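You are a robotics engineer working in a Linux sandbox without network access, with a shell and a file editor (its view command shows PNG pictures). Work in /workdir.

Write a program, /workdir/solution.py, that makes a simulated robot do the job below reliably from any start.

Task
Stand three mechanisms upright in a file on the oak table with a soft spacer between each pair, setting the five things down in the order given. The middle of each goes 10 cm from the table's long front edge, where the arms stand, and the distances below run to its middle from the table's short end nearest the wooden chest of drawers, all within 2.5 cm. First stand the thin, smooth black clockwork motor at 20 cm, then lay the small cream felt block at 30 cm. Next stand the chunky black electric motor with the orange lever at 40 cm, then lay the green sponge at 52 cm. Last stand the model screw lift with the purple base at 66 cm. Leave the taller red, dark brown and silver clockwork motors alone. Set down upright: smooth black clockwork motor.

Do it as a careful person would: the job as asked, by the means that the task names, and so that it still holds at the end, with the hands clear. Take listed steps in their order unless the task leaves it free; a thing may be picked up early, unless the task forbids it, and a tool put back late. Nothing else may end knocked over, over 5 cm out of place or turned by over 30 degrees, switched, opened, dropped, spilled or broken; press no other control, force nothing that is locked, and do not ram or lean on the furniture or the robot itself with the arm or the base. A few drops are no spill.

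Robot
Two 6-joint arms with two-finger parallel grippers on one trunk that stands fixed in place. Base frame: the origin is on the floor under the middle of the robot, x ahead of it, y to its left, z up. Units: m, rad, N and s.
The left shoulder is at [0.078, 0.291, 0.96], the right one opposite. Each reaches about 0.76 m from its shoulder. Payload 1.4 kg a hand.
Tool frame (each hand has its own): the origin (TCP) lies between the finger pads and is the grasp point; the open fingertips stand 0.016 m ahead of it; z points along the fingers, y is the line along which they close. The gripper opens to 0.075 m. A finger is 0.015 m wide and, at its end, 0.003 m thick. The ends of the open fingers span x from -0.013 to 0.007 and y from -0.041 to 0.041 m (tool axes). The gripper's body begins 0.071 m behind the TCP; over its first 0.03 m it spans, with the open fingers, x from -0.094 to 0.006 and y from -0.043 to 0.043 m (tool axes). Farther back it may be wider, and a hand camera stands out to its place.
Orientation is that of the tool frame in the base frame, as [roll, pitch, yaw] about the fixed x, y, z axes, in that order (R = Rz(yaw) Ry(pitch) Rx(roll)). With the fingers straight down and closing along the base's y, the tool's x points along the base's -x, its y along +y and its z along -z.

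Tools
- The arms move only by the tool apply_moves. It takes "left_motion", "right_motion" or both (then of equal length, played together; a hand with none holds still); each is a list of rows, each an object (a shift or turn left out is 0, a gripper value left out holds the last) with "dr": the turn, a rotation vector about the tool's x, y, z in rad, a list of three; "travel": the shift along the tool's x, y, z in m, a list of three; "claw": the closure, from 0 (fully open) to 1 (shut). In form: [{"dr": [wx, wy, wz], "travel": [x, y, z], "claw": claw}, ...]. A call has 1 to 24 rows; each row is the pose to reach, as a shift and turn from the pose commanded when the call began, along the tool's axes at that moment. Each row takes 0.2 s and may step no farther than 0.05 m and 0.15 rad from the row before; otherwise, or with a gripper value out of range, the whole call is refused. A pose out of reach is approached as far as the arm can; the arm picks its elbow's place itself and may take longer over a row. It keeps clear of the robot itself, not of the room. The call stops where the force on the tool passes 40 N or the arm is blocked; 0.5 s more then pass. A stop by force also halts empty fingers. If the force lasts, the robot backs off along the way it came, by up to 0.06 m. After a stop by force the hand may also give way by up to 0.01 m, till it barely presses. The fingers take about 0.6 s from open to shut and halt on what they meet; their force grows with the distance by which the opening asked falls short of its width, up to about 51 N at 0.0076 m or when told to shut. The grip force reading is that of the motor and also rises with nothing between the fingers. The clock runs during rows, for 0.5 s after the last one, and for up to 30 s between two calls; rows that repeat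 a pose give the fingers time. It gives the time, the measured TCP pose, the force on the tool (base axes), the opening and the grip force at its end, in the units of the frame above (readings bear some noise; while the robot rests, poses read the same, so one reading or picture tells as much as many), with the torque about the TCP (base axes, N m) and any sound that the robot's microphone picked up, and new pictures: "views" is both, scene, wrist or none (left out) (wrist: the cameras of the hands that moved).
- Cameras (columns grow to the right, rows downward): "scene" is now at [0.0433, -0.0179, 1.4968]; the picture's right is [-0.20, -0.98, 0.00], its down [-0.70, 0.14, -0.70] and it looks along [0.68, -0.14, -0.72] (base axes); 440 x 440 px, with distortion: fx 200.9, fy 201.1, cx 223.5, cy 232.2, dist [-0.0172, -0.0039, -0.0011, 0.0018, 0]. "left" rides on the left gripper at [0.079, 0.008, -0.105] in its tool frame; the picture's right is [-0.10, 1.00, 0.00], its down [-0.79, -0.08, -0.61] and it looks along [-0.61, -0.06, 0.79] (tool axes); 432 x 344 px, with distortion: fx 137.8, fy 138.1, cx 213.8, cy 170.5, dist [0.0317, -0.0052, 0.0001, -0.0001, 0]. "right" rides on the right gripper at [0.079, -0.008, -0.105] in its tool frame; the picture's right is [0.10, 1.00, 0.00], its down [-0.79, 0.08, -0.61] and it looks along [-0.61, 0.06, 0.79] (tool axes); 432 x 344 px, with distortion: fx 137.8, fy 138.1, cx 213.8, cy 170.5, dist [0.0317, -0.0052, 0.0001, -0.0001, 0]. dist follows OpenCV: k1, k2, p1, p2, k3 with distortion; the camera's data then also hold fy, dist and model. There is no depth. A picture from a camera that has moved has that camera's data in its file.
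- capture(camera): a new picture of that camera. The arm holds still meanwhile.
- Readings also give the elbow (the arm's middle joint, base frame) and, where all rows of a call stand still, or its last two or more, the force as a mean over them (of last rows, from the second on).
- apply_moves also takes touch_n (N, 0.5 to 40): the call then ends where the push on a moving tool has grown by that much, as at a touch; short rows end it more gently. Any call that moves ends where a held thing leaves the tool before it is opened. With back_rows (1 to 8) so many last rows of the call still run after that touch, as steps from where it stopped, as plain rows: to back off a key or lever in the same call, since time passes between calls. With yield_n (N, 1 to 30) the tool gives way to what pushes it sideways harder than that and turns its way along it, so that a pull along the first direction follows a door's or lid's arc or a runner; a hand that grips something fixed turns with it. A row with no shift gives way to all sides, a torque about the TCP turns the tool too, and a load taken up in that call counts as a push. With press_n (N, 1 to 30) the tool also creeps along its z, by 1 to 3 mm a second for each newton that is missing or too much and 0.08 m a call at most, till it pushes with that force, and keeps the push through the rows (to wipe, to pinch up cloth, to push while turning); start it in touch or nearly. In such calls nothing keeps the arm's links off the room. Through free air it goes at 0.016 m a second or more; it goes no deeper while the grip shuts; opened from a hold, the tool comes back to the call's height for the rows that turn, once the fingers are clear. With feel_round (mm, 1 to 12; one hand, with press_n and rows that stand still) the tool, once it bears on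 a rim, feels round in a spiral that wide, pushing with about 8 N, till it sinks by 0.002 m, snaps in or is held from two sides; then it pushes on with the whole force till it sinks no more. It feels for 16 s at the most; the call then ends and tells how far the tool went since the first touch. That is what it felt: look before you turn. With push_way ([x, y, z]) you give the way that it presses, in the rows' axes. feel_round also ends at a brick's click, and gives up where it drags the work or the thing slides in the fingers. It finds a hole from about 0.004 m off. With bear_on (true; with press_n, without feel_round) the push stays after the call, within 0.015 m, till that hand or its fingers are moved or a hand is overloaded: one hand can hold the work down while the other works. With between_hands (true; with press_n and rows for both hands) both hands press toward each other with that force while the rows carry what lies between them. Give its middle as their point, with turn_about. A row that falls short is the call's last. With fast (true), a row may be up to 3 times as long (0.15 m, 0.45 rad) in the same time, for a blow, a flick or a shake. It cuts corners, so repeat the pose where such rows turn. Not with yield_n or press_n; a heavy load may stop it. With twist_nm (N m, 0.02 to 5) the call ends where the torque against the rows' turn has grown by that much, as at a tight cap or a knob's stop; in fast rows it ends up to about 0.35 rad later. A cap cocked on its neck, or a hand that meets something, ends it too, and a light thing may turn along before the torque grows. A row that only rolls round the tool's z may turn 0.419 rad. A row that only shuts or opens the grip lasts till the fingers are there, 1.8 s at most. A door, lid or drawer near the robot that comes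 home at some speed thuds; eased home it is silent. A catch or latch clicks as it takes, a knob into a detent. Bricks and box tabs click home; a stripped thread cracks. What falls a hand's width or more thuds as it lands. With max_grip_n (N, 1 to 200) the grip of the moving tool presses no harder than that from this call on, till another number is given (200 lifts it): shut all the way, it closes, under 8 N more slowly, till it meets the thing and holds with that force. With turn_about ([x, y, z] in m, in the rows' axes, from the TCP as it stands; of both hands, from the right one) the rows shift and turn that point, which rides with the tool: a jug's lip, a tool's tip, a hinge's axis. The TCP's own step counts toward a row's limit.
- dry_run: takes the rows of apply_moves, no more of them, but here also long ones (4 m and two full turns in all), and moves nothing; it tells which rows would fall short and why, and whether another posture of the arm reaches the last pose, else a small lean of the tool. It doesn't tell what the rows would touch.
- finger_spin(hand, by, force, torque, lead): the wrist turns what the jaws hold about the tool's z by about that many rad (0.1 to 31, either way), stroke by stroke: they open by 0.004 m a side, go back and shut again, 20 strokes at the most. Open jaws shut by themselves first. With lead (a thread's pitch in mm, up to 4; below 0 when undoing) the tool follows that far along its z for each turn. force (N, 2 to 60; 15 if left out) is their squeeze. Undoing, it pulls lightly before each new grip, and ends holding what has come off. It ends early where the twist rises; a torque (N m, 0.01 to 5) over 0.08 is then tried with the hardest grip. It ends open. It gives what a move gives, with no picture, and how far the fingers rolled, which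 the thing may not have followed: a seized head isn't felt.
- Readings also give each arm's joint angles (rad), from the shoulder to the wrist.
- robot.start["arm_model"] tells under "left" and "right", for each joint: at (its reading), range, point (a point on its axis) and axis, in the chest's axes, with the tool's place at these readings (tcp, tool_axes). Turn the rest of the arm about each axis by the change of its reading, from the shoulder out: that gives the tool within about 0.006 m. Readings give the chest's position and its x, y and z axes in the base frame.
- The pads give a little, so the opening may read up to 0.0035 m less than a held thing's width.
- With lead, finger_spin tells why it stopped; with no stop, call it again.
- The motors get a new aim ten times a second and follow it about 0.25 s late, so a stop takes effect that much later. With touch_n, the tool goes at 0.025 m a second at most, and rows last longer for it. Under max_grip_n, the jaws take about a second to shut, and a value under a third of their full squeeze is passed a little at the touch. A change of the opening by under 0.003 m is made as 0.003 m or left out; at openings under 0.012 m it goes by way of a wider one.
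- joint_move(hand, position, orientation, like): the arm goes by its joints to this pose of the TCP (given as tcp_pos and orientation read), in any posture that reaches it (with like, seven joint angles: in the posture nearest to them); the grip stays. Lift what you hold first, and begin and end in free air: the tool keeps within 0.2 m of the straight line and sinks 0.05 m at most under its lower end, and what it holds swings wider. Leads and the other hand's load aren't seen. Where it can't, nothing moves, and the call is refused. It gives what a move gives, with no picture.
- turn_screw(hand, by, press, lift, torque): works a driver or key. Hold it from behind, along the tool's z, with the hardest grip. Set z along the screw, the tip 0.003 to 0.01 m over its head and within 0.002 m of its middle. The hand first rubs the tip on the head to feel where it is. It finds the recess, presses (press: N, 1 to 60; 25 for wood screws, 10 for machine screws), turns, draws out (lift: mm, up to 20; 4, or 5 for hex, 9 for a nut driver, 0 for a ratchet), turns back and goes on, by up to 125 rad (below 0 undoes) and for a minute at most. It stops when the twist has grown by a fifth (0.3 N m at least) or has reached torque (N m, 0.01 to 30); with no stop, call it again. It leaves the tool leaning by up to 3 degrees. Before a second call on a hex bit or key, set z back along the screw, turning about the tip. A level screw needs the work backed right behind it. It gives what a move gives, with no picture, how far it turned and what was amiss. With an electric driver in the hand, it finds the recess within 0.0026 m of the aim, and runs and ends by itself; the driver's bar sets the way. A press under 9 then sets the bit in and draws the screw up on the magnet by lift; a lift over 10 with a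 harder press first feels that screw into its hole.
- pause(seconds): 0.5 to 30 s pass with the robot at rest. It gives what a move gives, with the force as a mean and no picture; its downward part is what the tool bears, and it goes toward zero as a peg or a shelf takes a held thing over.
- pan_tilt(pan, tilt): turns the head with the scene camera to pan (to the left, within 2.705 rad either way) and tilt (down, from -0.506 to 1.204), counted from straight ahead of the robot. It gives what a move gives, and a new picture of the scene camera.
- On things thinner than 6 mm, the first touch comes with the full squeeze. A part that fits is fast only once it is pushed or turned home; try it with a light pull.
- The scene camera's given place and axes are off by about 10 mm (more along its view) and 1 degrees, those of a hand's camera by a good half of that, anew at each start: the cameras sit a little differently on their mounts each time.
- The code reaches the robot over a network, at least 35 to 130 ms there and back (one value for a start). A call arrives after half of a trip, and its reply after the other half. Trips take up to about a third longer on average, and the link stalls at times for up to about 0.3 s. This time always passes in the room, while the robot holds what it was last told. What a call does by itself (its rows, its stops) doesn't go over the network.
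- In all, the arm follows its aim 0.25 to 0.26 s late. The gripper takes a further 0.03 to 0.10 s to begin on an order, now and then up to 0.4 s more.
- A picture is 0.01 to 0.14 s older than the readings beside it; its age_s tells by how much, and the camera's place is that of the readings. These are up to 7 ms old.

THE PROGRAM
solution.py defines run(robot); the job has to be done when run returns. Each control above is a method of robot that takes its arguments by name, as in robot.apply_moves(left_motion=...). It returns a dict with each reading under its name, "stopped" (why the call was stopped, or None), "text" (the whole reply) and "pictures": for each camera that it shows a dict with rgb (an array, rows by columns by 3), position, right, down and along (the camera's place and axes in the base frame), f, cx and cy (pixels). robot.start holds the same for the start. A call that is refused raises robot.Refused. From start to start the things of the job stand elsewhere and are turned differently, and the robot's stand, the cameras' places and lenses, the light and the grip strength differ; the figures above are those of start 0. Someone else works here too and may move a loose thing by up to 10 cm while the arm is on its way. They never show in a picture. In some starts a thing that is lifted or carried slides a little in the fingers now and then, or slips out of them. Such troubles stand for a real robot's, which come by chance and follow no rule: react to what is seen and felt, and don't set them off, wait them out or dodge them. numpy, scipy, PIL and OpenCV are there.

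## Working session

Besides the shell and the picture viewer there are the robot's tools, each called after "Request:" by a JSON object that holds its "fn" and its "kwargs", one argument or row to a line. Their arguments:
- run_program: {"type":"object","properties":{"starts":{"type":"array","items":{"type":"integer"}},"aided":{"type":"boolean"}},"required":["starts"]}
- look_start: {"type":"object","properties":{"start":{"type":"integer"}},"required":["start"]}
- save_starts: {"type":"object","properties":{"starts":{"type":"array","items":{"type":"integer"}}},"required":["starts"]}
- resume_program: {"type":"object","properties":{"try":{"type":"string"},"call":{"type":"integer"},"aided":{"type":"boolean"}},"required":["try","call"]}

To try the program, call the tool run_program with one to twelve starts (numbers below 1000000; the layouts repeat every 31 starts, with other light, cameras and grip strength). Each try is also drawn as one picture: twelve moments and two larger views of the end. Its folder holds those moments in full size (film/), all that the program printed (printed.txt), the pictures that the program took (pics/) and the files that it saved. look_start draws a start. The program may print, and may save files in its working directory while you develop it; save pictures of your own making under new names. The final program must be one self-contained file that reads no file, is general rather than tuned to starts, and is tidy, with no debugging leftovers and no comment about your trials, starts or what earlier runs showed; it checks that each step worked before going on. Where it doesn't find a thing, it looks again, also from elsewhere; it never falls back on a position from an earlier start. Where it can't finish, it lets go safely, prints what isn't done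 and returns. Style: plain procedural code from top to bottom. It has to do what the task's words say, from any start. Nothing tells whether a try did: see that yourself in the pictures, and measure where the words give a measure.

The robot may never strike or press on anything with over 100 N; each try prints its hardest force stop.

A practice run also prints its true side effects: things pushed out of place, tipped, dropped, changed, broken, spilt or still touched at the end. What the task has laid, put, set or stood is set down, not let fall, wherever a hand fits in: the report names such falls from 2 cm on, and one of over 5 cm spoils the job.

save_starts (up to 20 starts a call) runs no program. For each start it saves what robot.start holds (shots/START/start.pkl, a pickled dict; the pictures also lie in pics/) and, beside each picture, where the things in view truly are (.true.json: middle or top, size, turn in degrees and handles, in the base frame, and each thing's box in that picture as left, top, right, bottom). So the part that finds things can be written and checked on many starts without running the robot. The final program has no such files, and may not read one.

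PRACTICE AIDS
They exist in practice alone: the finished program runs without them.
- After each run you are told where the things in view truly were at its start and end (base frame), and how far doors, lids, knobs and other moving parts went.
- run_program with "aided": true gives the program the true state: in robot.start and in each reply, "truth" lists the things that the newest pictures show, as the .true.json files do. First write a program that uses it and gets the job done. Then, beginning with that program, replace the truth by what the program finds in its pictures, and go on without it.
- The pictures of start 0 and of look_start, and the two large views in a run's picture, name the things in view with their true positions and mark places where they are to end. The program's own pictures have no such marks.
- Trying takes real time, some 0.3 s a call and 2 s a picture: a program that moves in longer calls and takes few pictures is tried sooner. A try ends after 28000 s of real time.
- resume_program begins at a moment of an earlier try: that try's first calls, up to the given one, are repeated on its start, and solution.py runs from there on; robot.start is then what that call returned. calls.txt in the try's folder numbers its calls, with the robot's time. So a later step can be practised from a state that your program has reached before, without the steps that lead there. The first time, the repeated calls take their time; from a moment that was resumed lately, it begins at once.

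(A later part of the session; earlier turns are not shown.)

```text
truly, at the end (base frame, m): smooth black clockwork motor middle [0.416, -0.119, 0.798], turned 0.0 degrees; table front top [0.41, 0.6, 0.76], turned -90.0 degrees; hard felt polishing block middle [0.477, -0.03, 0.771], turned 3.0 degrees; electric motor middle [0.46, 0.078, 0.792], turned 0.0 degrees; sponge middle [0.642, -0.095, 0.776]; model screw lift middle [0.536, 0.256, 0.831], turned -90.0 degrees; lift screw crank middle [0.573, 0.242, 0.878], turned to -0.0 degrees (shut 0.0, open 2160.0); lift platform middle [0.549, 0.256, 0.781], slid to -0.0 (shut 0.0, open 0.049); inner terminal nut middle [0.507, 0.087, 0.774], turned to 0.0 degrees (shut 0.0, open 360.0); smooth black clockwork motor drive shaft middle [0.435, -0.12, 0.83], turned to 0.0 degrees (shut 0.0, open 360.0); steel winding key middle [0.851, 0.318, 0.764], turned -70.0 degrees
truly, parts that move: lift screw crank turns from 0 (shut) to 2160 (open) degrees: -0 at the start, -0 to -0 on the way, -0 at the end; lift platform slides from 0 (shut) to 49 (open) mm: -0 at the start, -0 to -0 on the way, -0 at the end; smooth black clockwork motor drive shaft turns from 0 (shut) to 360 (open) degrees: 0 at the start, 0 to 0 on the way, 0 at the end; electric motor shaft turns from 0 (shut) to 360 (open) degrees: 0 at the start, 0 to 0 on the way, 0 at the end; electric motor reversing lever turns from 0 (shut) to 28 (open) degrees: 0 at the start, 0 to 0 on the way, 0 at the end; kitchen scale tare button slides from 0 (shut) to 2 (open) mm: -0 at the start, -0 to -0 on the way, -0 at the end; speed knob turns from 0 (shut) to 270 (open) degrees: 0 at the start, 0 to 0 on the way, 0 at the end; inner terminal nut turns from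 0 (shut) to 360 (open) degrees: 0 at the start, 0 to 0 on the way, 0 at the end
749 g 0.1 
   3.1 jm           right pos [ 0.1499 -0.5981  1.0003] err [-0.1  1.9  0.3] rot [-0.3  0.2 -0.1] F [-2.0, 5.8, -2.6] w 0.0749 g 0.1 
   9.6 jm           right pos [ 0.3612 -0.199   0.9996] err [ 1.2  1.  -0.4] rot [0.  0.4 0.3] F [5.0, 1.1, 2.6] w 0.0749 g 0.0 
  10.8 go           right pos [ 0.3747 -0.1215  0.9704] err [-1.3 -2.5  0.4] rot [0.1 0.4 0.4] F [-3.8, -4.1, -1.4] w 0.0749 g 0.1 
  12.4 clock        right pos [ 0.3787 -0.1184  0.8835] err [2.7 0.6 5.5] rot [ 0.5 -0.3  0.3] F [0.0, -0.1, 1.5] w 0.0749 g 0.0 
  13.9 go           right pos [ 0.3447 -0.1203  0.9639] err [-1.3 -1.3 -6.1] rot [-0.3  0.8  0.2] F [-1.6, -3.5, -3.7] w 0.0749 g 0.1 
  16.1 go           right pos [ 0.5706 -0.0938  0.9721] err [-1.4  1.2  2.1] rot [ 0.3 -0.1  0.1] F [1.6, 1.7, 1.2] w 0.0749 g 0.1 
  17.6 sponge       right pos [ 0.5745 -0.0931  0.8939] err [2.5 1.9 7.9] rot [ 0.5 -0.7  0.1] F [-0.2, 0.1, 1.7] w 0.0749 g 0.0 
  18.9 go           right pos [ 0.5439 -0.097   0.9604] err [ 1.9 -2.  -9.6] rot [-0.3  0.8  0.3] F [0.4, -1.2, -3.1] w 0.0749 g 0.0 
  20.8 jm           right pos [ 0.15   -0.6024  0.9983] err [ 0.  -2.4 -1.7] rot [-0.1  0.6 -0.1] F [3.4, -4.6, 1.5] w 0.0749 g 0.0 
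  22.6 jm           left pos [0.3608 0.1995 0.9992] err [ 0.8 -0.5 -0.8] rot [0.  0.4 0.1] F [4.5, -2.5, 2.7] w 0.0749 g 0.0 
  25.1 go           left pos [ 0.4259 -0.0287  0.9736] err [-1.1  1.3  3.6] rot [-0.6 -0.1 -0.1] F [-5.9, 7.8, -2.8] w 0.0749 g 0.1 
  26.7 felt         left pos [ 0.4281 -0.0323  0.8892] err [ 1.1 -2.3  8.2] rot [-0.8 -0.3 -0. ] F [0.5, -0.9, 1.5] w 0.0749 g 0.1 
  28.1 go           left pos [ 0.3964 -0.0296  0.9626] err [-0.6  0.4 -7.4] rot [ 0.6  0.9 -0.1] F [-0.7, 1.8, -2.8] w 0.0749 g 0.1 
  29.6 go           left pos [0.4224 0.0776 0.9684] err [ 2.4 -0.4 -1.6] rot [0.5 0.1 0.1] F [5.1, -6.0, 2.0] w 0.0749 g 0.0 
  31.2 motor        left pos [0.4225 0.0774 0.8767] err [ 2.5 -0.6  4.7] rot [-0.2 -0.7  0.1] F [-1.0, -0.2, 1.0] w 0.0749 g 0.0 
  32.7 go           left pos [0.3893 0.0795 0.9627] err [-0.7  1.5 -7.3] rot [ 0.4  0.7 -0.4] F [-1.0, 2.8, -3.4] w 0.0749 g 0.1 
  34.8 go           left pos [0.446  0.2554 0.9987] err [-0.  -0.6 -1.3] rot [-0.2  0.6  0.5] F [-0.7, -1.3, -1.0] w 0.0749 g 0.1 
  36.4 lift         left pos [0.497  0.2535 0.8949] err [ 1.  -2.5  3.9] rot [-0.3 -0.3  0.3] F [-0.9, -0.1, 3.5] w 0.0749 g 0.1 
  37.9 go           left pos [0.4635 0.2566 0.9934] err [-2.5  0.6 -6.6] rot [-0.2  0.6  0.2] F [0.2, 0.5, -2.8] w 0.0749 g 0.1

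start 3: the program ran to its end; ended at 35 s after 23 calls; force stops 0; side effects: none; picture: runs/005_start3/film.png
truly, at the start (base frame, m): smooth black clockwork motor middle [0.518, -0.184, 0.798], turned 0.0 degrees; table front top [0.46, 0.6, 0.76], turned -90.0 degrees; hard felt polishing block middle [0.452, 0.009, 0.771], turned -89.0 degrees; electric motor middle [0.516, 0.184, 0.792], turned 0.0 degrees; sponge middle [0.563, -0.092, 0.776]; model screw lift middle [0.56, 0.357, 0.831], turned -90.0 degrees; electric motor shaft middle [0.488, 0.171, 0.792], turned to 0.0 degrees (shut 0.0, open 360.0); lift platform middle [0.573, 0.357, 0.781], slid to -0.0 (shut 0.0, open 0.049)
truly, at the end (base frame, m): smooth black clockwork motor middle [0.518, -0.184, 0.798], turned 0.0 degrees; table front top [0.46, 0.6, 0.76], turned -90.0 degrees; hard felt polishing block middle [0.452, 0.009, 0.771], turned -89.0 degrees; electric motor middle [0.516, 0.184, 0.792], turned 0.0 degrees; sponge middle [0.563, -0.092, 0.776]; model screw lift middle [0.56, 0.357, 0.831], turned -90.0 degrees; lift screw crank middle [0.597, 0.343, 0.878], turned to -0.0 degrees (shut 0.0, open 2160.0); lift platform middle [0.573, 0.357, 0.781], slid to -0.0 (shut 0.0, open 0.049); electric motor shaft middle [0.488, 0.171, 0.792], turned to 0.0 degrees (shut 0.0, open 360.0)
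truly, parts that move: electric motor shaft turns from 0 (shut) to 360 (open) degrees: 0 at the start, 0 to 0 on the way, 0 at the end; lift platform slides from 0 (shut) to 49 (open) mm: -0 at the start, -0 to -0 on the way, -0 at the end; smooth black clockwork motor drive shaft turns from 0 (shut) to 360 (open) degrees: 0 at the start, 0 to 0 on the way, 0 at the end; kitchen scale tare button slides from 0 (shut) to 2 (open) mm: -0 at the start, -0 to -0 on the way, -0 at the end; electric motor reversing lever turns from 0 (shut) to 28 (open) degrees: 0 at the start, 0 to 0 on the way, 0 at the end; outer terminal nut turns from 0 (shut) to 360 (open) degrees: -0 at the start, -0 to -0 on the way, -0 at the end; lift screw crank turns from 0 (shut) to 2160 (open) degrees: -0 at the start, -0 to -0 on the way, -0 at the end; nickel motor reversing lever turns from 0 (shut) to 24 (open) degrees: -0 at the start, -0 to -0 on the way, -0 at the end
] w 0.0749 g 0.0 
   2.9 jm           right pos [ 0.1497 -0.5991  0.9996] err [-0.3  0.9 -0.4] rot [-0.6  0.2 -0.3] F [-0.7, 4.1, -2.7] w 0.0749 g 0.1 
   9.0 jm           right pos [ 0.361  -0.1992  0.9998] err [ 1.   0.8 -0.2] rot [0.2 0.4 0.4] F [3.9, 0.4, 2.5] w 0.0749 g 0.1 
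  10.5 go           right pos [ 0.4732 -0.1843  0.9706] err [-4.8 -0.3  0.6] rot [-0.2  0.3 -0.1] F [-4.7, 0.0, 1.3] w 0.0749 g 0.0 
  12.1 clock        right pos [ 0.4796 -0.1823  0.8845] err [1.6 1.7 6.5] rot [ 0.2 -0.7  0. ] F [-0.1, 1.3, 1.6] w 0.0749 g 0.1 
  13.4 go           right pos [ 0.4476 -0.1847  0.9621] err [-0.4 -0.7 -7.9] rot [-0.1  0.8  0.2] F [0.4, -1.4, -2.1] w 0.0749 g 0.1 
  14.8 go           right pos [ 0.491  -0.0945  0.9713] err [-2.  -2.5  1.3] rot [ 0.1  0.2 -0.1] F [2.1, 0.0, 1.4] w 0.0749 g 0.0 
  16.1 sponge       right pos [ 0.4945 -0.0923  0.8927] err [ 1.5 -0.3  6.7] rot [ 0.5 -0.4 -0.1] F [1.0, 0.4, 1.7] w 0.0749 g 0.1 
  17.3 go           right pos [ 0.4632 -0.0939  0.9638] err [ 0.2 -1.9 -6.2] rot [-0.4  0.7  0.1] F [0.5, -1.4, -3.2] w 0.0749 g 0.0 
  19.2 jm           right pos [ 0.15   -0.5987  0.9998] err [ 0.   1.3 -0.2] rot [-0.3  0.1 -0.2] F [-2.1, 7.6, -3.4] w 0.0749 g 0.1 
  20.9 jm           left pos [0.3606 0.1989 0.9996] err [ 0.6 -1.1 -0.4] rot [-0.1  0.3 -0.4] F [1.7, 0.6, 0.3] w 0.0749 g 0.0 
  22.9 go           left pos [0.4009 0.0114 0.9709] err [-1.1  2.4  0.9] rot [-0.3  0.  -0.1] F [-4.8, 7.4, -4.2] w 0.0749 g 0.0 
  24.2 felt         left pos [0.4033 0.0079 0.8873] err [ 1.3 -1.1  6.3] rot [-0.6 -0.3 -0. ] F [0.2, -0.6, 2.1] w 0.0749 g 0.1 
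  25.6 go           left pos [0.372  0.01   0.9618] err [ 0.   1.  -8.2] rot [ 0.7  0.7 -0.2] F [3.2, -2.6, -1.7] w 0.0749 g 0.0 
  27.6 go           left pos [0.4735 0.184  0.9719] err [-2.5  0.   1.9] rot [-0.2 -0.2  0.5] F [-6.0, 2.3, -3.0] w 0.0749 g 0.0 
  29.1 motor        left pos [0.4768 0.1824 0.8772] err [ 0.8 -1.6  5.2] rot [-0.3 -0.6  0.4] F [-0.6, 0.2, 0.9] w 0.0749 g 0.0 
  30.6 go           left pos [0.4452 0.1852 0.9622] err [-0.8  1.2 -7.8] rot [-0.   1.1  0. ] F [4.9, -1.1, -1.2] w 0.0749 g 0.1 
  32.4 go           left pos [0.4703 0.3573 0.9985] err [ 0.3  0.3 -1.5] rot [-0.1  0.7  0.1] F [3.3, 0.2, 1.4] w 0.0749 g 0.1 
  33.9 lift         left pos [0.5211 0.3578 0.8962] err [1.1 0.8 5.2] rot [ 0.1 -0.3 -0.4] F [-0.5, 1.8, 2.6] w 0.0749 g 0.1 
  35.3 go           left pos [0.4891 0.3564 0.9942] err [-0.9 -0.6 -5.8] rot [-0.1  0.9  0. ] F [0.3, -0.6, -2.5] w 0.0749 g 0.0

start 4: the program ran to its end; ended at 37 s after 23 calls; force stops 0; side effects: none; picture: runs/005_start4/film.png
truly, at the start (base frame, m): smooth black clockwork motor middle [0.493, -0.161, 0.798], turned 0.0 degrees; table front top [0.46, 0.6, 0.76], turned -90.0 degrees; hard felt polishing block middle [0.459, 0.04, 0.771], turned -64.0 degrees; electric motor middle [0.519, 0.154, 0.792], turned 0.0 degrees; sponge middle [0.601, 0.043, 0.776]; model screw lift middle [0.617, 0.314, 0.831], turned -90.0 degrees; electric motor shaft middle [0.491, 0.141, 0.792], turned to 0.0 degrees (shut 0.0, open 360.0); smooth black clockwork motor drive shaft middle [0.512, -0.162, 0.83], turned to 0.0 degrees (shut 0.0, open 360.0); lift screw crank middle [0.654, 0.3, 0.878], turned to -0.0 degrees (shut 0.0, open 2160.0); lift platform middle [0.63, 0.314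, 0.781], slid to -0.0 (shut 0.0, open 0.049)
truly, at the end (base frame, m): smooth black clockwork motor middle [0.493, -0.161, 0.798], turned 0.0 degrees; table front top [0.46, 0.6, 0.76], turned -90.0 degrees; hard felt polishing block middle [0.459, 0.04, 0.771], turned -64.0 degrees; electric motor middle [0.519, 0.154, 0.792], turned 0.0 degrees; sponge middle [0.601, 0.043, 0.776]; model screw lift middle [0.698, 0.262, 0.831], turned -95.0 degrees; lift screw crank middle [0.733, 0.245, 0.878], turned to -0.0 degrees (shut 0.0, open 2160.0); electric motor reversing lever middle [0.563, 0.149, 0.799], turned to 0.0 degrees (shut 0.0, open 28.0); inner terminal nut middle [0.566, 0.163, 0.774], turned to 0.0 degrees (shut 0.0, open 360.0); lift platform middle [0.711, 0.261, 0.781], slid to -0.0 (shut 0.0, open 0.049); steel winding key middle [0.901, 0.318, 0.764], turned -70.0 degrees; brass winding key middle [0.91, 0.26, 0.764], turned -102.0 degrees
truly, parts that move: electric motor shaft turns from 0 (shut) to 360 (open) degrees: 0 at the start, 0 to 0 on the way, 0 at the end; smooth black clockwork motor drive shaft turns from 0 (shut) to 360 (open) degrees: 0 at the start, 0 to 0 on the way, 0 at the end; lift screw crank turns from 0 (shut) to 2160 (open) degrees: -0 at the start, -0 to -0 on the way, -0 at the end; lift platform slides from 0 (shut) to 49 (open) mm: -0 at the start, -0 to -0 on the way, -0 at the end; kitchen scale tare button slides from 0 (shut) to 2 (open) mm: -0 at the start, -0 to -0 on the way, -0 at the end; electric motor reversing lever turns from 0 (shut) to 28 (open) degrees: 0 at the start, 0 to 0 on the way, 0 at the end; inner terminal nut turns from 0 (shut) to 360 (open) degrees: 0 at the start, 0 to 0 on the way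, 0 at the end; nickel motor reversing lever turns from 0 (shut) to 24 (open) degrees: -0 at the start, -0 to -0 on the way, -0 at the end
0.2 0.3] F [-3.6, -8.3, -3.6] w 0.075 g 0.1 
   3.0 jm           right pos [ 0.1497 -0.6004  1.    ] err [-0.3 -0.4  0. ] rot [-1.  -0.1 -0. ] F [-1.1, 3.5, -1.9] w 0.075 g 0.0 
   9.0 jm           right pos [ 0.3616 -0.1994  0.9999] err [ 1.6  0.6 -0.1] rot [0.2 0.2 0.1] F [3.0, 0.4, 1.2] w 0.075 g 0.1 
  10.6 go           right pos [ 0.4492 -0.1616  0.9701] err [-3.8 -0.6  0.1] rot [ 0.   0.5 -0. ] F [-5.7, -2.8, -3.5] w 0.075 g 0.0 
  12.2 clock        right pos [ 0.4533 -0.1593  0.8848] err [0.3 1.7 6.8] rot [ 0.3 -0.4 -0. ] F [-0.4, 0.0, 1.7] w 0.075 g 0.0 
  13.6 go           right pos [ 0.4226 -0.1609  0.9635] err [-0.4  0.1 -6.5] rot [-0.2  0.8  0.1] F [1.6, -0.3, -2.4] w 0.075 g 0.1 
  15.8 go           right pos [0.5299 0.0424 0.9738] err [-1.1 -0.6  3.8] rot [ 0.3 -0.3  0.3] F [-9.2, -9.8, -4.2] w 0.075 g 0.0 
  17.4 sponge       right pos [0.5306 0.0433 0.8888] err [-0.4  0.3  2.8] rot [ 0.1 -0.1  0.2] F [3.0, 3.1, 0.9] w 0.075 g 0.1 
  18.6 go           right pos [0.503  0.0445 0.962 ] err [ 2.   1.5 -8. ] rot [-0.5  0.6  0.4] F [3.6, 3.3, -1.0] w 0.075 g 0.0 
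  20.6 jm           right pos [ 0.1511 -0.6033  0.9981] err [ 1.1 -3.3 -1.9] rot [-0.5  0.4  0. ] F [1.7, -5.3, 1.6] w 0.075 g 0.0 
  22.4 jm           left pos [0.3608 0.2007 0.9998] err [ 0.8  0.7 -0.2] rot [0.1 0.4 0.3] F [4.9, -3.3, 3.4] w 0.075 g 0.1 
  24.2 go           left pos [0.4073 0.042  0.9698] err [-1.7  2.  -0.2] rot [-0.4 -0.1 -0.4] F [-3.5, 4.7, -2.7] w 0.075 g 0.0 
  25.5 felt         left pos [0.4101 0.0385 0.8852] err [ 1.1 -1.5  4.2] rot [-0.6 -0.2 -0.3] F [-0.3, 0.5, 1.3] w 0.075 g 0.1 
  26.9 go           left pos [0.3783 0.0418 0.9602] err [-0.7  1.8 -9.8] rot [ 0.6  0.9 -0.3] F [-0.5, 1.3, -5.0] w 0.075 g 0.1 
  28.7 go           left pos [0.4765 0.1549 0.971 ] err [-2.5  0.9  1. ] rot [ 0.2 -0.7  0.3] F [-6.8, 1.9, -2.9] w 0.075 g 0.1 
  30.3 motor        left pos [0.4803 0.1541 0.8788] err [1.3 0.1 6.8] rot [-0.2 -0.9 -0. ] F [-0.5, -1.1, 2.0] w 0.075 g 0.0 
  31.7 go           left pos [0.448  0.1544 0.9626] err [-1.   0.4 -7.4] rot [ 0.2  0.8 -0.3] F [1.6, 1.0, -2.0] w 0.075 g 0.0 
  33.7 go           left pos [0.5265 0.3116 1.0034] err [-0.5 -2.4  3.4] rot [ 0.  -0.3  0.4] F [1.7, -1.1, 1.3] w 0.075 g 0.1 
  35.2 lift         left pos [0.5746 0.3131 0.8894] err [-2.4 -0.9 -1.6] rot [0.  0.4 0.1] F [-3.1, -0.5, 0.5] w 0.075 g 0.0 
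  36.6 go           left pos [0.5447 0.3128 0.9916] err [-2.3 -1.2 -8.4] rot [-0.1  0.9  0. ] F [-0.1, -0.4, -3.7] w 0.075 g 0.0

start 5: the program ran to its end; ended at 35 s after 23 calls; force stops 0; side effects: none; picture: runs/005_start5/film.png
truly, at the start (base frame, m): smooth black clockwork motor middle [0.51, -0.083, 0.798], turned 0.0 degrees; table front top [0.41, 0.65, 0.76], turned -90.0 degrees; hard felt polishing block middle [0.53, 0.05, 0.771], turned 0.0 degrees; electric motor middle [0.51, 0.122, 0.792], turned 0.0 degrees; sponge middle [0.56, -0.023, 0.776]; model screw lift middle [0.627, 0.275, 0.831], turned -90.0 degrees; electric motor shaft middle [0.482, 0.109, 0.792], turned to 0.0 degrees (shut 0.0, open 360.0); smooth black clockwork motor drive shaft middle [0.529, -0.084, 0.83], turned to 0.0 degrees (shut 0.0, open 360.0); lift screw crank middle [0.664, 0.261, 0.878], turned to -0.0 degrees (shut 0.0, open 2160.0); lift platform middle [0.64, 0.275, 0.781], slid to -0.0 (shut 0.0, open 0.049)
truly, at the end (base frame, m): smooth black clockwork motor middle [0.51, -0.083, 0.798], turned 0.0 degrees; table front top [0.41, 0.65, 0.76], turned -90.0 degrees; hard felt polishing block middle [0.53, 0.05, 0.771], turned 0.0 degrees; electric motor middle [0.51, 0.122, 0.792], turned 0.0 degrees; sponge middle [0.56, -0.023, 0.776]; model screw lift middle [0.627, 0.275, 0.831], turned -90.0 degrees; lift screw crank middle [0.664, 0.261, 0.878], turned to -0.0 degrees (shut 0.0, open 2160.0); lift platform middle [0.64, 0.275, 0.781], slid to -0.0 (shut 0.0, open 0.049); electric motor reversing lever middle [0.554, 0.117, 0.799], turned to 0.0 degrees (shut 0.0, open 28.0); inner terminal nut middle [0.557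, 0.131, 0.774], turned to 0.0 degrees (shut 0.0, open 360.0); brass winding key middle [0.86, 0.31, 0.764], turned -102.0 degrees; black lead plug middle [0.775, 0.06, 0.767], turned -90.0 degrees; steel winding key middle [0.851, 0.368, 0.764], turned -70.0 degrees; red lead plug middle [0.825, 0.115, 0.767], turned -90.0 degrees; push-on pulley middle [0.93, 0.235, 0.763], turned -90.0 degrees
truly, parts that move: electric motor shaft turns from 0 (shut) to 360 (open) degrees: 0 at the start, 0 to 0 on the way, 0 at the end; smooth black clockwork motor drive shaft turns from 0 (shut) to 360 (open) degrees: 0 at the start, 0 to 0 on the way, 0 at the end; lift screw crank turns from 0 (shut) to 2160 (open) degrees: -0 at the start, -0 to -0 on the way, -0 at the end; lift platform slides from 0 (shut) to 49 (open) mm: -0 at the start, -0 to -0 on the way, -0 at the end; electric motor reversing lever turns from 0 (shut) to 28 (open) degrees: 0 at the start, 0 to 0 on the way, 0 at the end; kitchen scale tare button slides from 0 (shut) to 2 (open) mm: -0 at the start, -0 to -0 on the way, -0 at the end; inner terminal nut turns from 0 (shut) to 360 (open) degrees: 0 at the start, 0 to 0 on the way, 0 at the end
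.4] w 0.0749 g 0.2 
   3.0 jm           right pos [ 0.1495 -0.5997  1.0009] err [-0.5  0.3  0.9] rot [-0.6 -0.1 -0. ] F [-1.6, 3.2, -2.4] w 0.0749 g 0.2 
   8.9 jm           right pos [ 0.3611 -0.1994  0.9997] err [ 1.1  0.6 -0.3] rot [0.  0.5 0.2] F [1.6, 0.4, -0.1] w 0.0749 g 0.0 
  10.7 go           right pos [ 0.471  -0.0847  0.9733] err [ 1.  -1.7  3.3] rot [ 0.4 -0.2  0.2] F [-5.6, -4.8, -1.6] w 0.0749 g 0.0 
  12.3 clock        right pos [ 0.4704 -0.0838  0.885 ] err [ 0.4 -0.8  7. ] rot [ 0.6 -0.5  0.1] F [0.1, -1.3, 2.1] w 0.0749 g 0.1 
  13.7 go           right pos [ 0.4372 -0.0841  0.9624] err [-2.8 -1.1 -7.6] rot [-0.3  0.9  0.2] F [-3.3, -3.3, -3.6] w 0.0749 g 0.1 
  14.8 go           right pos [ 0.4853 -0.024   0.9713] err [-4.7 -1.   1.3] rot [0.1 0.6 0.1] F [1.1, 0.4, 0.3] w 0.0749 g 0.1 
  16.2 sponge       right pos [ 0.4901 -0.0215  0.8931] err [0.1 1.5 7.1] rot [ 0.7 -0.4 -0.1] F [1.5, 1.5, 2.6] w 0.0749 g 0.1 
  17.4 go           right pos [ 0.4599 -0.0245  0.9634] err [-0.1 -1.5 -6.6] rot [-0.4  0.7  0.3] F [0.3, -0.4, -2.1] w 0.0749 g 0.1 
  19.4 jm           right pos [ 0.1503 -0.6005  0.9968] err [ 0.3 -0.5 -3.2] rot [0.2 0.5 0.2] F [1.8, -4.4, 1.1] w 0.0749 g 0.0 
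  21.1 jm           left pos [0.3614 0.1987 1.0003] err [ 1.4 -1.3  0.3] rot [-0.2  0.4 -0.2] F [2.7, -0.8, 1.8] w 0.0749 g 0.1 
  23.1 go           left pos [0.4775 0.0518 0.9719] err [-2.5  1.8  1.9] rot [-0.2 -0.2 -0.3] F [-7.2, 7.0, -3.7] w 0.0749 g 0.2 
  24.4 felt         left pos [0.4795 0.0462 0.8862] err [-0.5 -3.8  5.2] rot [-0.4 -0.4 -0.4] F [-2.4, 2.1, 1.7] w 0.0749 g 0.1 
  25.8 go           left pos [0.4507 0.0533 0.9622] err [ 0.7  3.3 -7.8] rot [ 0.6  0.9 -0.3] F [-2.3, 2.5, -4.4] w 0.0749 g 0.0 
  27.0 go           left pos [0.4707 0.1221 0.9645] err [ 0.7  0.1 -5.5] rot [0.4 0.1 0.5] F [6.0, -3.8, 0.1] w 0.0749 g 0.0 
  28.6 motor        left pos [0.4703 0.1211 0.8764] err [ 0.3 -0.9  4.4] rot [-0.1 -0.9  0.4] F [-1.5, -0.8, 1.9] w 0.0749 g 0.0 
  29.9 go           left pos [0.4389 0.1213 0.9632] err [-1.1 -0.7 -6.8] rot [ 0.3  0.7 -0. ] F [0.7, 1.1, -4.0] w 0.0749 g 0.2 
  31.9 go           left pos [0.5362 0.2743 1.0009] err [-0.8 -0.7  0.9] rot [-0.1 -0.   0.4] F [3.0, -0.5, 1.9] w 0.0749 g 0.0 
  33.5 lift         left pos [0.5861 0.2723 0.8947] err [-0.9 -2.7  3.7] rot [-0.1 -0.4  0.3] F [-2.3, 0.3, 1.7] w 0.0749 g 0.1 
  34.8 go           left pos [0.557  0.2738 0.9909] err [ 0.  -1.2 -9.1] rot [-0.1  0.7  0.4] F [0.1, -0.1, -3.6] w 0.0749 g 0.2

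start 9: the program ran to its end; ended at 36 s after 23 calls; force stops 0; side effects: none; picture: runs/005_start9/film.png
truly, at the start (base frame, m): smooth black clockwork motor middle [0.484, -0.123, 0.798], turned 0.0 degrees; table front top [0.51, 0.6, 0.76], turned -90.0 degrees; hard felt polishing block middle [0.521, 0.032, 0.771], turned 31.0 degrees; electric motor middle [0.603, 0.19, 0.792], turned 0.0 degrees; sponge middle [0.625, -0.105, 0.776]; model screw lift middle [0.576, 0.33, 0.831], turned -90.0 degrees; lift screw crank middle [0.613, 0.316, 0.878], turned to -0.0 degrees (shut 0.0, open 2160.0); smooth black clockwork motor drive shaft middle [0.503, -0.124, 0.83], turned to 0.0 degrees (shut 0.0, open 360.0); lift platform middle [0.589, 0.33, 0.781], slid to -0.0 (shut 0.0, open 0.049)
truly, at the end (base frame, m): smooth black clockwork motor middle [0.484, -0.123, 0.798], turned 0.0 degrees; table front top [0.51, 0.6, 0.76], turned -90.0 degrees; hard felt polishing block middle [0.521, 0.032, 0.771], turned 31.0 degrees; electric motor middle [0.603, 0.19, 0.792], turned 0.0 degrees; sponge middle [0.625, -0.105, 0.776]; model screw lift middle [0.576, 0.33, 0.831], turned -90.0 degrees; lift screw crank middle [0.613, 0.316, 0.878], turned to -0.0 degrees (shut 0.0, open 2160.0); lift platform middle [0.589, 0.33, 0.781], slid to -0.0 (shut 0.0, open 0.049); knurled brush cap middle [0.575, 0.178, 0.814], turned 0.0 degrees; electric motor shaft middle [0.575, 0.177, 0.792], turned to 0.0 degrees (shut 0.0, open 360.0)
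truly, parts that move: lift screw crank turns from 0 (shut) to 2160 (open) degrees: -0 at the start, -0 to -0 on the way, -0 at the end; smooth black clockwork motor drive shaft turns from 0 (shut) to 360 (open) degrees: 0 at the start, 0 to 0 on the way, 0 at the end; lift platform slides from 0 (shut) to 49 (open) mm: -0 at the start, -0 to -0 on the way, -0 at the end; electric motor shaft turns from 0 (shut) to 360 (open) degrees: 0 at the start, 0 to 0 on the way, 0 at the end; kitchen scale tare button slides from 0 (shut) to 2 (open) mm: -0 at the start, -0 to -0 on the way, -0 at the end; electric motor reversing lever turns from 0 (shut) to 28 (open) degrees: 0 at the start, 0 to 0 on the way, 0 at the end
-2.0] w 0.0751 g 0.2 
   3.0 jm           right pos [ 0.149  -0.5988  1.0006] err [-1.   1.2  0.6] rot [-0.5  0.1 -0.2] F [-1.0, 4.7, -3.5] w 0.0751 g 0.0 
   9.2 jm           right pos [ 0.361  -0.199   1.0002] err [1.  1.  0.2] rot [0.1 0.1 0.3] F [-0.5, -1.5, -0.5] w 0.0751 g 0.1 
  10.6 go           right pos [ 0.4397 -0.1256  0.9691] err [-4.3 -2.6 -0.9] rot [-0.1  0.4  0.3] F [-5.5, -4.6, -3.0] w 0.0751 g 0.2 
  12.2 clock        right pos [ 0.4439 -0.1228  0.8843] err [-0.1  0.2  6.3] rot [ 0.3 -0.5  0.2] F [0.5, 0.0, 1.5] w 0.0751 g 0.1 
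  13.7 go           right pos [ 0.4115 -0.1246  0.9629] err [-2.5 -1.6 -7.1] rot [-0.3  0.7  0.2] F [1.3, -1.2, -2.3] w 0.0751 g 0.0 
  15.2 go           right pos [ 0.5522 -0.1046  0.9698] err [-2.8  0.4 -0.2] rot [0.1 0.6 0.4] F [-2.7, -1.4, 1.3] w 0.0751 g 0.0 
  16.6 sponge       right pos [ 0.5553 -0.1035  0.8926] err [0.3 1.5 6.6] rot [ 0.6 -0.4  0.3] F [3.0, 2.9, 0.6] w 0.0751 g 0.1 
  17.9 go           right pos [ 0.526  -0.1062  0.9611] err [ 1.  -1.2 -8.9] rot [-0.4  1.   0.4] F [0.1, -0.2, -2.7] w 0.0751 g 0.1 
  19.7 jm           right pos [ 0.1499 -0.5999  0.9948] err [-0.1  0.1 -5.2] rot [ 0.5  0.6 -0.3] F [0.7, 0.3, -1.3] w 0.0751 g 0.1 
  21.5 jm           left pos [0.361  0.1986 1.0004] err [ 1.  -1.4  0.4] rot [-0.1  0.1 -0.3] F [3.7, -0.6, 1.9] w 0.0751 g 0.0 
  23.5 go           left pos [0.4703 0.035  0.9707] err [-0.7  3.   0.7] rot [-0.3  0.1 -0.3] F [-7.0, 8.0, -4.0] w 0.0751 g 0.1 
  24.9 felt         left pos [0.4726 0.032  0.8868] err [1.6 0.  5.8] rot [-0.5 -0.1 -0.2] F [-1.6, 1.4, 2.0] w 0.0751 g 0.0 
  26.3 go           left pos [0.4396 0.0327 0.9624] err [-1.4  0.7 -7.6] rot [ 0.6  1.1 -0.3] F [0.8, 0.4, -3.5] w 0.0751 g 0.1 
  28.3 go           left pos [0.5617 0.1911 0.9735] err [-1.3  1.1  3.5] rot [ 0.1 -0.8  0.3] F [-10.2, 2.6, -3.0] w 0.0751 g 0.1 
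  29.9 motor        left pos [0.5637 0.1907 0.8781] err [0.7 0.7 6.1] rot [-0.  -0.7  0.1] F [-1.8, -0.3, 2.8] w 0.0751 g 0.1 
  31.3 go           left pos [0.5315 0.1911 0.9607] err [-1.5  1.1 -9.3] rot [ 0.3  0.9 -0.3] F [-0.8, 0.4, -2.7] w 0.0751 g 0.1 
  33.1 go           left pos [0.488  0.3326 0.9961] err [ 2.   2.6 -3.9] rot [-0.1  0.7  0.2] F [6.3, -0.2, 1.9] w 0.0751 g 0.0 
  34.7 lift         left pos [0.5404 0.332  0.8978] err [4.4 2.  6.8] rot [ 0.1 -0.5 -0.3] F [0.0, 1.7, 2.3] w 0.0751 g 0.1 
  36.1 go           left pos [0.5077 0.3296 0.9927] err [ 1.7 -0.4 -7.3] rot [-0.1  0.8 -0.2] F [-0.4, -0.6, -4.3] w 0.0751 g 0.1

start 10: the program ran to its end; ended at 38 s after 23 calls; force stops 0; side effects: none; picture: runs/005_start10/film.png
truly, at the start (base frame, m): smooth black clockwork motor middle [0.511, -0.248, 0.798], turned 0.0 degrees; table front top [0.46, 0.55, 0.76], turned -90.0 degrees; hard felt polishing block middle [0.461, -0.054, 0.771], turned -148.0 degrees; electric motor middle [0.547, 0.072, 0.792], turned 0.0 degrees; sponge middle [0.638, -0.15, 0.776]; model screw lift middle [0.609, 0.36, 0.831], turned -90.0 degrees; smooth black clockwork motor drive shaft middle [0.53, -0.249, 0.83], turned to 0.0 degrees (shut 0.0, open 360.0); lift screw crank middle [0.646, 0.346, 0.878], turned to -0.0 degrees (shut 0.0, open 2160.0); lift platform middle [0.622, 0.36, 0.781], slid to -0.0 (shut 0.0, open 0.049)
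truly, at the end (base frame, m): smooth black clockwork motor middle [0.511, -0.248, 0.798], turned 0.0 degrees; table front top [0.46, 0.55, 0.76], turned -90.0 degrees; hard felt polishing block middle [0.461, -0.054, 0.771], turned -148.0 degrees; electric motor middle [0.547, 0.072, 0.792], turned 0.0 degrees; sponge middle [0.638, -0.15, 0.776]; model screw lift middle [0.609, 0.36, 0.831], turned -90.0 degrees; lift screw crank middle [0.646, 0.346, 0.878], turned to -0.0 degrees (shut 0.0, open 2160.0); lift platform middle [0.622, 0.36, 0.781], slid to -0.0 (shut 0.0, open 0.049); nickel motor reversing lever middle [0.799, 0.62, 0.856], turned to -0.0 degrees (shut 0.0, open 24.0); nickel motor brake lever middle [0.777, 0.629, 0.808], turned to -0.0 degrees (shut 0.0, open 20.0); nickel clockwork motor middle [0.836, 0.608, 0.807], turned -22.0 degrees; steel winding key middle [0.901, 0.268, 0.764], turned -70.0 degrees
truly, parts that move: smooth black clockwork motor drive shaft turns from 0 (shut) to 360 (open) degrees: 0 at the start, 0 to 0 on the way, 0 at the end; lift screw crank turns from 0 (shut) to 2160 (open) degrees: -0 at the start, -0 to -0 on the way, -0 at the end; lift platform slides from 0 (shut) to 49 (open) mm: -0 at the start, -0 to -0 on the way, -0 at the end; kitchen scale tare button slides from 0 (shut) to 2 (open) mm: -0 at the start, -0 to -0 on the way, -0 at the end; electric motor shaft turns from 0 (shut) to 360 (open) degrees: 0 at the start, 0 to 0 on the way, 0 at the end; electric motor reversing lever turns from 0 (shut) to 28 (open) degrees: 0 at the start, 0 to 0 on the way, 0 at the end; outer terminal nut turns from 0 (shut) to 360 (open) degrees: -0 at the start, -0 to -0 on the way, -0 at the end; speed knob turns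 from 0 (shut) to 270 (open) degrees: 0 at the start, 0 to 0 on the way, 0 at the end
, -9.0, -4.8] w 0.075 g 0.1 
   3.0 jm           right pos [ 0.1494 -0.5995  1.0007] err [-0.6  0.5  0.7] rot [-0.4  0.1 -0.3] F [-2.4, 6.3, -3.6] w 0.075 g 0.1 
   9.1 jm           right pos [ 0.3608 -0.1995  0.9997] err [ 0.8  0.5 -0.3] rot [0.2 0.3 0.1] F [3.1, 0.7, 2.3] w 0.075 g 0.2 
  10.7 go           right pos [ 0.4658 -0.2476  0.9693] err [-5.2  0.4 -0.7] rot [-0.2  0.4 -0.2] F [-6.1, 0.9, -2.3] w 0.075 g 0.2 
  12.3 clock        right pos [ 0.4721 -0.2467  0.8832] err [1.1 1.3 5.2] rot [-0.1 -0.6 -0.1] F [0.4, 0.8, 1.9] w 0.075 g 0.0 
  13.8 go           right pos [ 0.4404 -0.2503  0.9648] err [-0.6 -2.3 -5.2] rot [-0.3  0.7 -0.2] F [2.7, 1.5, -1.9] w 0.075 g 0.0 
  15.6 go           right pos [ 0.5648 -0.1522  0.9717] err [-3.2 -2.2  1.7] rot [0.1 0.3 0.1] F [-8.9, -4.2, -2.0] w 0.075 g 0.1 
  17.0 sponge       right pos [ 0.5695 -0.15    0.8936] err [1.5 0.  7.6] rot [ 0.4 -0.5  0.1] F [-0.4, -0.6, 1.7] w 0.075 g 0.0 
  18.2 go           right pos [ 0.5377 -0.1519  0.9617] err [-0.3 -1.9 -8.3] rot [-0.1  0.7  0.1] F [-0.7, -0.6, -2.0] w 0.075 g 0.1 
  20.0 jm           right pos [ 0.1499 -0.6004  0.995 ] err [-0.1 -0.4 -5. ] rot [0.6 0.8 0.2] F [0.2, 2.3, -2.9] w 0.075 g 0.1 
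  21.8 jm           left pos [0.3608 0.1997 0.9996] err [ 0.8 -0.3 -0.4] rot [-0.1  0.3 -0.4] F [0.6, 0.6, 0.2] w 0.075 g 0.1 
  24.2 go           left pos [ 0.4105 -0.053   0.9727] err [-0.5  1.   2.7] rot [-0.5  0.  -0.2] F [-4.8, 8.0, -3.9] w 0.075 g 0.0 
  25.6 felt         left pos [ 0.4108 -0.0553  0.8873] err [-0.2 -1.3  6.3] rot [-0.6 -0.2 -0.2] F [-1.7, 2.7, 1.4] w 0.075 g 0.0 
  27.1 go           left pos [ 0.3806 -0.0527  0.9616] err [-0.4  1.3 -8.4] rot [ 0.7  0.8 -0.3] F [1.5, -0.4, -2.7] w 0.075 g 0.1 
  28.9 go           left pos [0.5069 0.0727 0.972 ] err [-0.1  0.7  2. ] rot [-0.1 -0.4  0.4] F [-4.3, 2.2, -2.4] w 0.075 g 0.0 
  30.5 motor        left pos [0.5083 0.0711 0.8784] err [ 1.3 -0.9  6.4] rot [-0.2 -0.6  0.5] F [0.3, -0.9, 1.9] w 0.075 g 0.0 
  31.9 go           left pos [0.4762 0.0744 0.962 ] err [-0.8  2.4 -8. ] rot [ 0.4  1.1 -0.1] F [0.4, 0.8, -2.3] w 0.075 g 0.1 
  34.5 go           left pos [0.5175 0.3603 0.9988] err [-1.5  0.3 -1.2] rot [-0.2  0.7  0.3] F [-0.2, -0.3, -0.8] w 0.075 g 0.1 
  36.1 lift         left pos [0.5659 0.3618 0.8919] err [-3.1  1.8  0.9] rot [ 0.   0.4 -0.2] F [-3.7, 0.3, 0.7] w 0.075 g 0.0 
  37.6 go           left pos [0.5395 0.3586 0.9926] err [ 0.5 -1.4 -7.4] rot [-0.1  0.8 -0.1] F [3.9, 0.3, -1.4] w 0.075 g 0.1

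start 13: the program ran to its end; ended at 37 s after 23 calls; force stops 0; side effects: none; picture: runs/005_start13/film.png
truly, at the start (base frame, m): smooth black clockwork motor middle [0.487, -0.207, 0.798], turned 0.0 degrees; table front top [0.41, 0.6, 0.76], turned -90.0 degrees; hard felt polishing block middle [0.416, 0.012, 0.771], turned 25.0 degrees; electric motor middle [0.481, 0.115, 0.792], turned 0.0 degrees; sponge middle [0.659, -0.154, 0.776]; model screw lift middle [0.633, 0.295, 0.831], turned -90.0 degrees; smooth black clockwork motor drive shaft middle [0.506, -0.208, 0.83], turned to 0.0 degrees (shut 0.0, open 360.0); lift screw crank middle [0.67, 0.281, 0.878], turned to -0.0 degrees (shut 0.0, open 2160.0); lift platform middle [0.646, 0.295, 0.781], slid to -0.0 (shut 0.0, open 0.049)
truly, at the end (base frame, m): smooth black clockwork motor middle [0.487, -0.207, 0.798], turned 0.0 degrees; table front top [0.41, 0.6, 0.76], turned -90.0 degrees; hard felt polishing block middle [0.416, 0.012, 0.771], turned 25.0 degrees; electric motor middle [0.481, 0.115, 0.792], turned 0.0 degrees; sponge middle [0.659, -0.154, 0.776]; model screw lift middle [0.633, 0.295, 0.831], turned -90.0 degrees; lift screw crank middle [0.67, 0.281, 0.878], turned to -0.0 degrees (shut 0.0, open 2160.0); lift platform middle [0.646, 0.295, 0.781], slid to -0.0 (shut 0.0, open 0.049); steel winding key middle [0.851, 0.318, 0.764], turned -70.0 degrees; brass winding key middle [0.86, 0.26, 0.764], turned -102.0 degrees; red lead plug middle [0.825, 0.065, 0.767], turned -90.0 degrees; black lead plug middle [0.775, 0.01, 0.767], turned -90.0 degrees; nickel motor reversing lever middle [0.749, 0.67, 0.856], turned to -0.0 degrees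 (shut 0.0, open 24.0); push-on pulley middle [0.93, 0.185, 0.763], turned -90.0 degrees
truly, parts that move: smooth black clockwork motor drive shaft turns from 0 (shut) to 360 (open) degrees: 0 at the start, 0 to 0 on the way, 0 at the end; lift screw crank turns from 0 (shut) to 2160 (open) degrees: -0 at the start, -0 to -0 on the way, -0 at the end; lift platform slides from 0 (shut) to 49 (open) mm: -0 at the start, -0 to -0 on the way, -0 at the end; kitchen scale tare button slides from 0 (shut) to 2 (open) mm: -0 at the start, -0 to -0 on the way, -0 at the end; electric motor shaft turns from 0 (shut) to 360 (open) degrees: 0 at the start, 0 to 0 on the way, 0 at the end; electric motor reversing lever turns from 0 (shut) to 28 (open) degrees: 0 at the start, 0 to 0 on the way, 0 at the end; speed knob turns from 0 (shut) to 270 (open) degrees: 0 at the start, 0 to 0 on the way, 0 at the end; smooth black motor brake lever turns from 0 (shut) to -22 (open) degrees: 0 at the start, 0 to 0 on the way, 0 at the end
749 g 0.1 
   3.1 jm           right pos [ 0.1497 -0.5992  1.0015] err [-0.3  0.8  1.5] rot [-0.6  0.2 -0.2] F [-3.0, 5.6, -3.0] w 0.0749 g 0.2 
   9.3 jm           right pos [ 0.3608 -0.1994  0.9996] err [ 0.8  0.6 -0.4] rot [0.  0.3 0.2] F [3.2, 1.1, 2.4] w 0.0749 g 0.1 
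  10.7 go           right pos [ 0.4436 -0.2068  0.9686] err [-3.4  0.2 -1.4] rot [-0.2  0.1 -0.3] F [-5.7, -1.5, -2.6] w 0.0749 g 0.1 
  12.3 clock        right pos [ 0.4477 -0.2055  0.8824] err [0.7 1.5 4.4] rot [ 0.1 -0.8 -0.3] F [0.2, 1.0, 1.5] w 0.0749 g 0.1 
  13.8 go           right pos [ 0.4138 -0.2075  0.9638] err [-3.2 -0.5 -6.2] rot [-0.2  0.8  0.2] F [0.4, -1.5, -2.5] w 0.0749 g 0.0 
  15.6 go           right pos [ 0.5851 -0.1576  0.9728] err [-3.9 -3.6  2.8] rot [ 0.6  0.1 -0.3] F [-3.9, -1.5, -0.8] w 0.0749 g 0.0 
  17.0 sponge       right pos [ 0.59   -0.1545  0.8933] err [ 1.  -0.5  7.3] rot [ 0.8 -0.6 -0.2] F [-0.4, 0.0, 1.7] w 0.0749 g 0.2 
  18.3 go           right pos [ 0.5586 -0.155   0.9608] err [-0.4 -1.  -9.2] rot [-0.1  1.   0.3] F [-0.7, -0.8, -4.5] w 0.0749 g 0.0 
  20.1 jm           right pos [ 0.1504 -0.6014  0.9979] err [ 0.4 -1.4 -2.1] rot [ 0.3  0.5 -0.1] F [0.4, 1.8, -1.6] w 0.0749 g 0.1 
  21.9 jm           left pos [0.361  0.2009 0.9998] err [ 1.   0.9 -0.2] rot [-0.1  0.6  0. ] F [3.7, -2.9, 2.9] w 0.0749 g 0.0 
  23.9 go           left pos [0.3656 0.0137 0.9706] err [-0.4  1.7  0.6] rot [-0.6  0.2 -0.3] F [-2.5, 6.8, -3.1] w 0.0749 g 0.1 
  25.5 felt         left pos [0.3678 0.0091 0.8862] err [ 1.8 -2.9  5.2] rot [-0.8  0.  -0.3] F [0.3, 0.7, 1.7] w 0.0749 g 0.0 
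  26.9 go           left pos [0.3365 0.0125 0.964 ] err [ 0.5  0.5 -6. ] rot [ 0.5  1.  -0.3] F [1.7, 0.7, -2.4] w 0.0749 g 0.1 
  28.7 go           left pos [0.439  0.1177 0.9711] err [-2.   2.7  1.1] rot [ 0.  -0.3  0.2] F [-7.2, 4.0, -4.4] w 0.0749 g 0.0 
  30.3 motor        left pos [0.4422 0.1146 0.8783] err [ 1.2 -0.4  6.3] rot [-0.2 -0.5  0.1] F [-0.2, -0.9, 2.0] w 0.0749 g 0.2 
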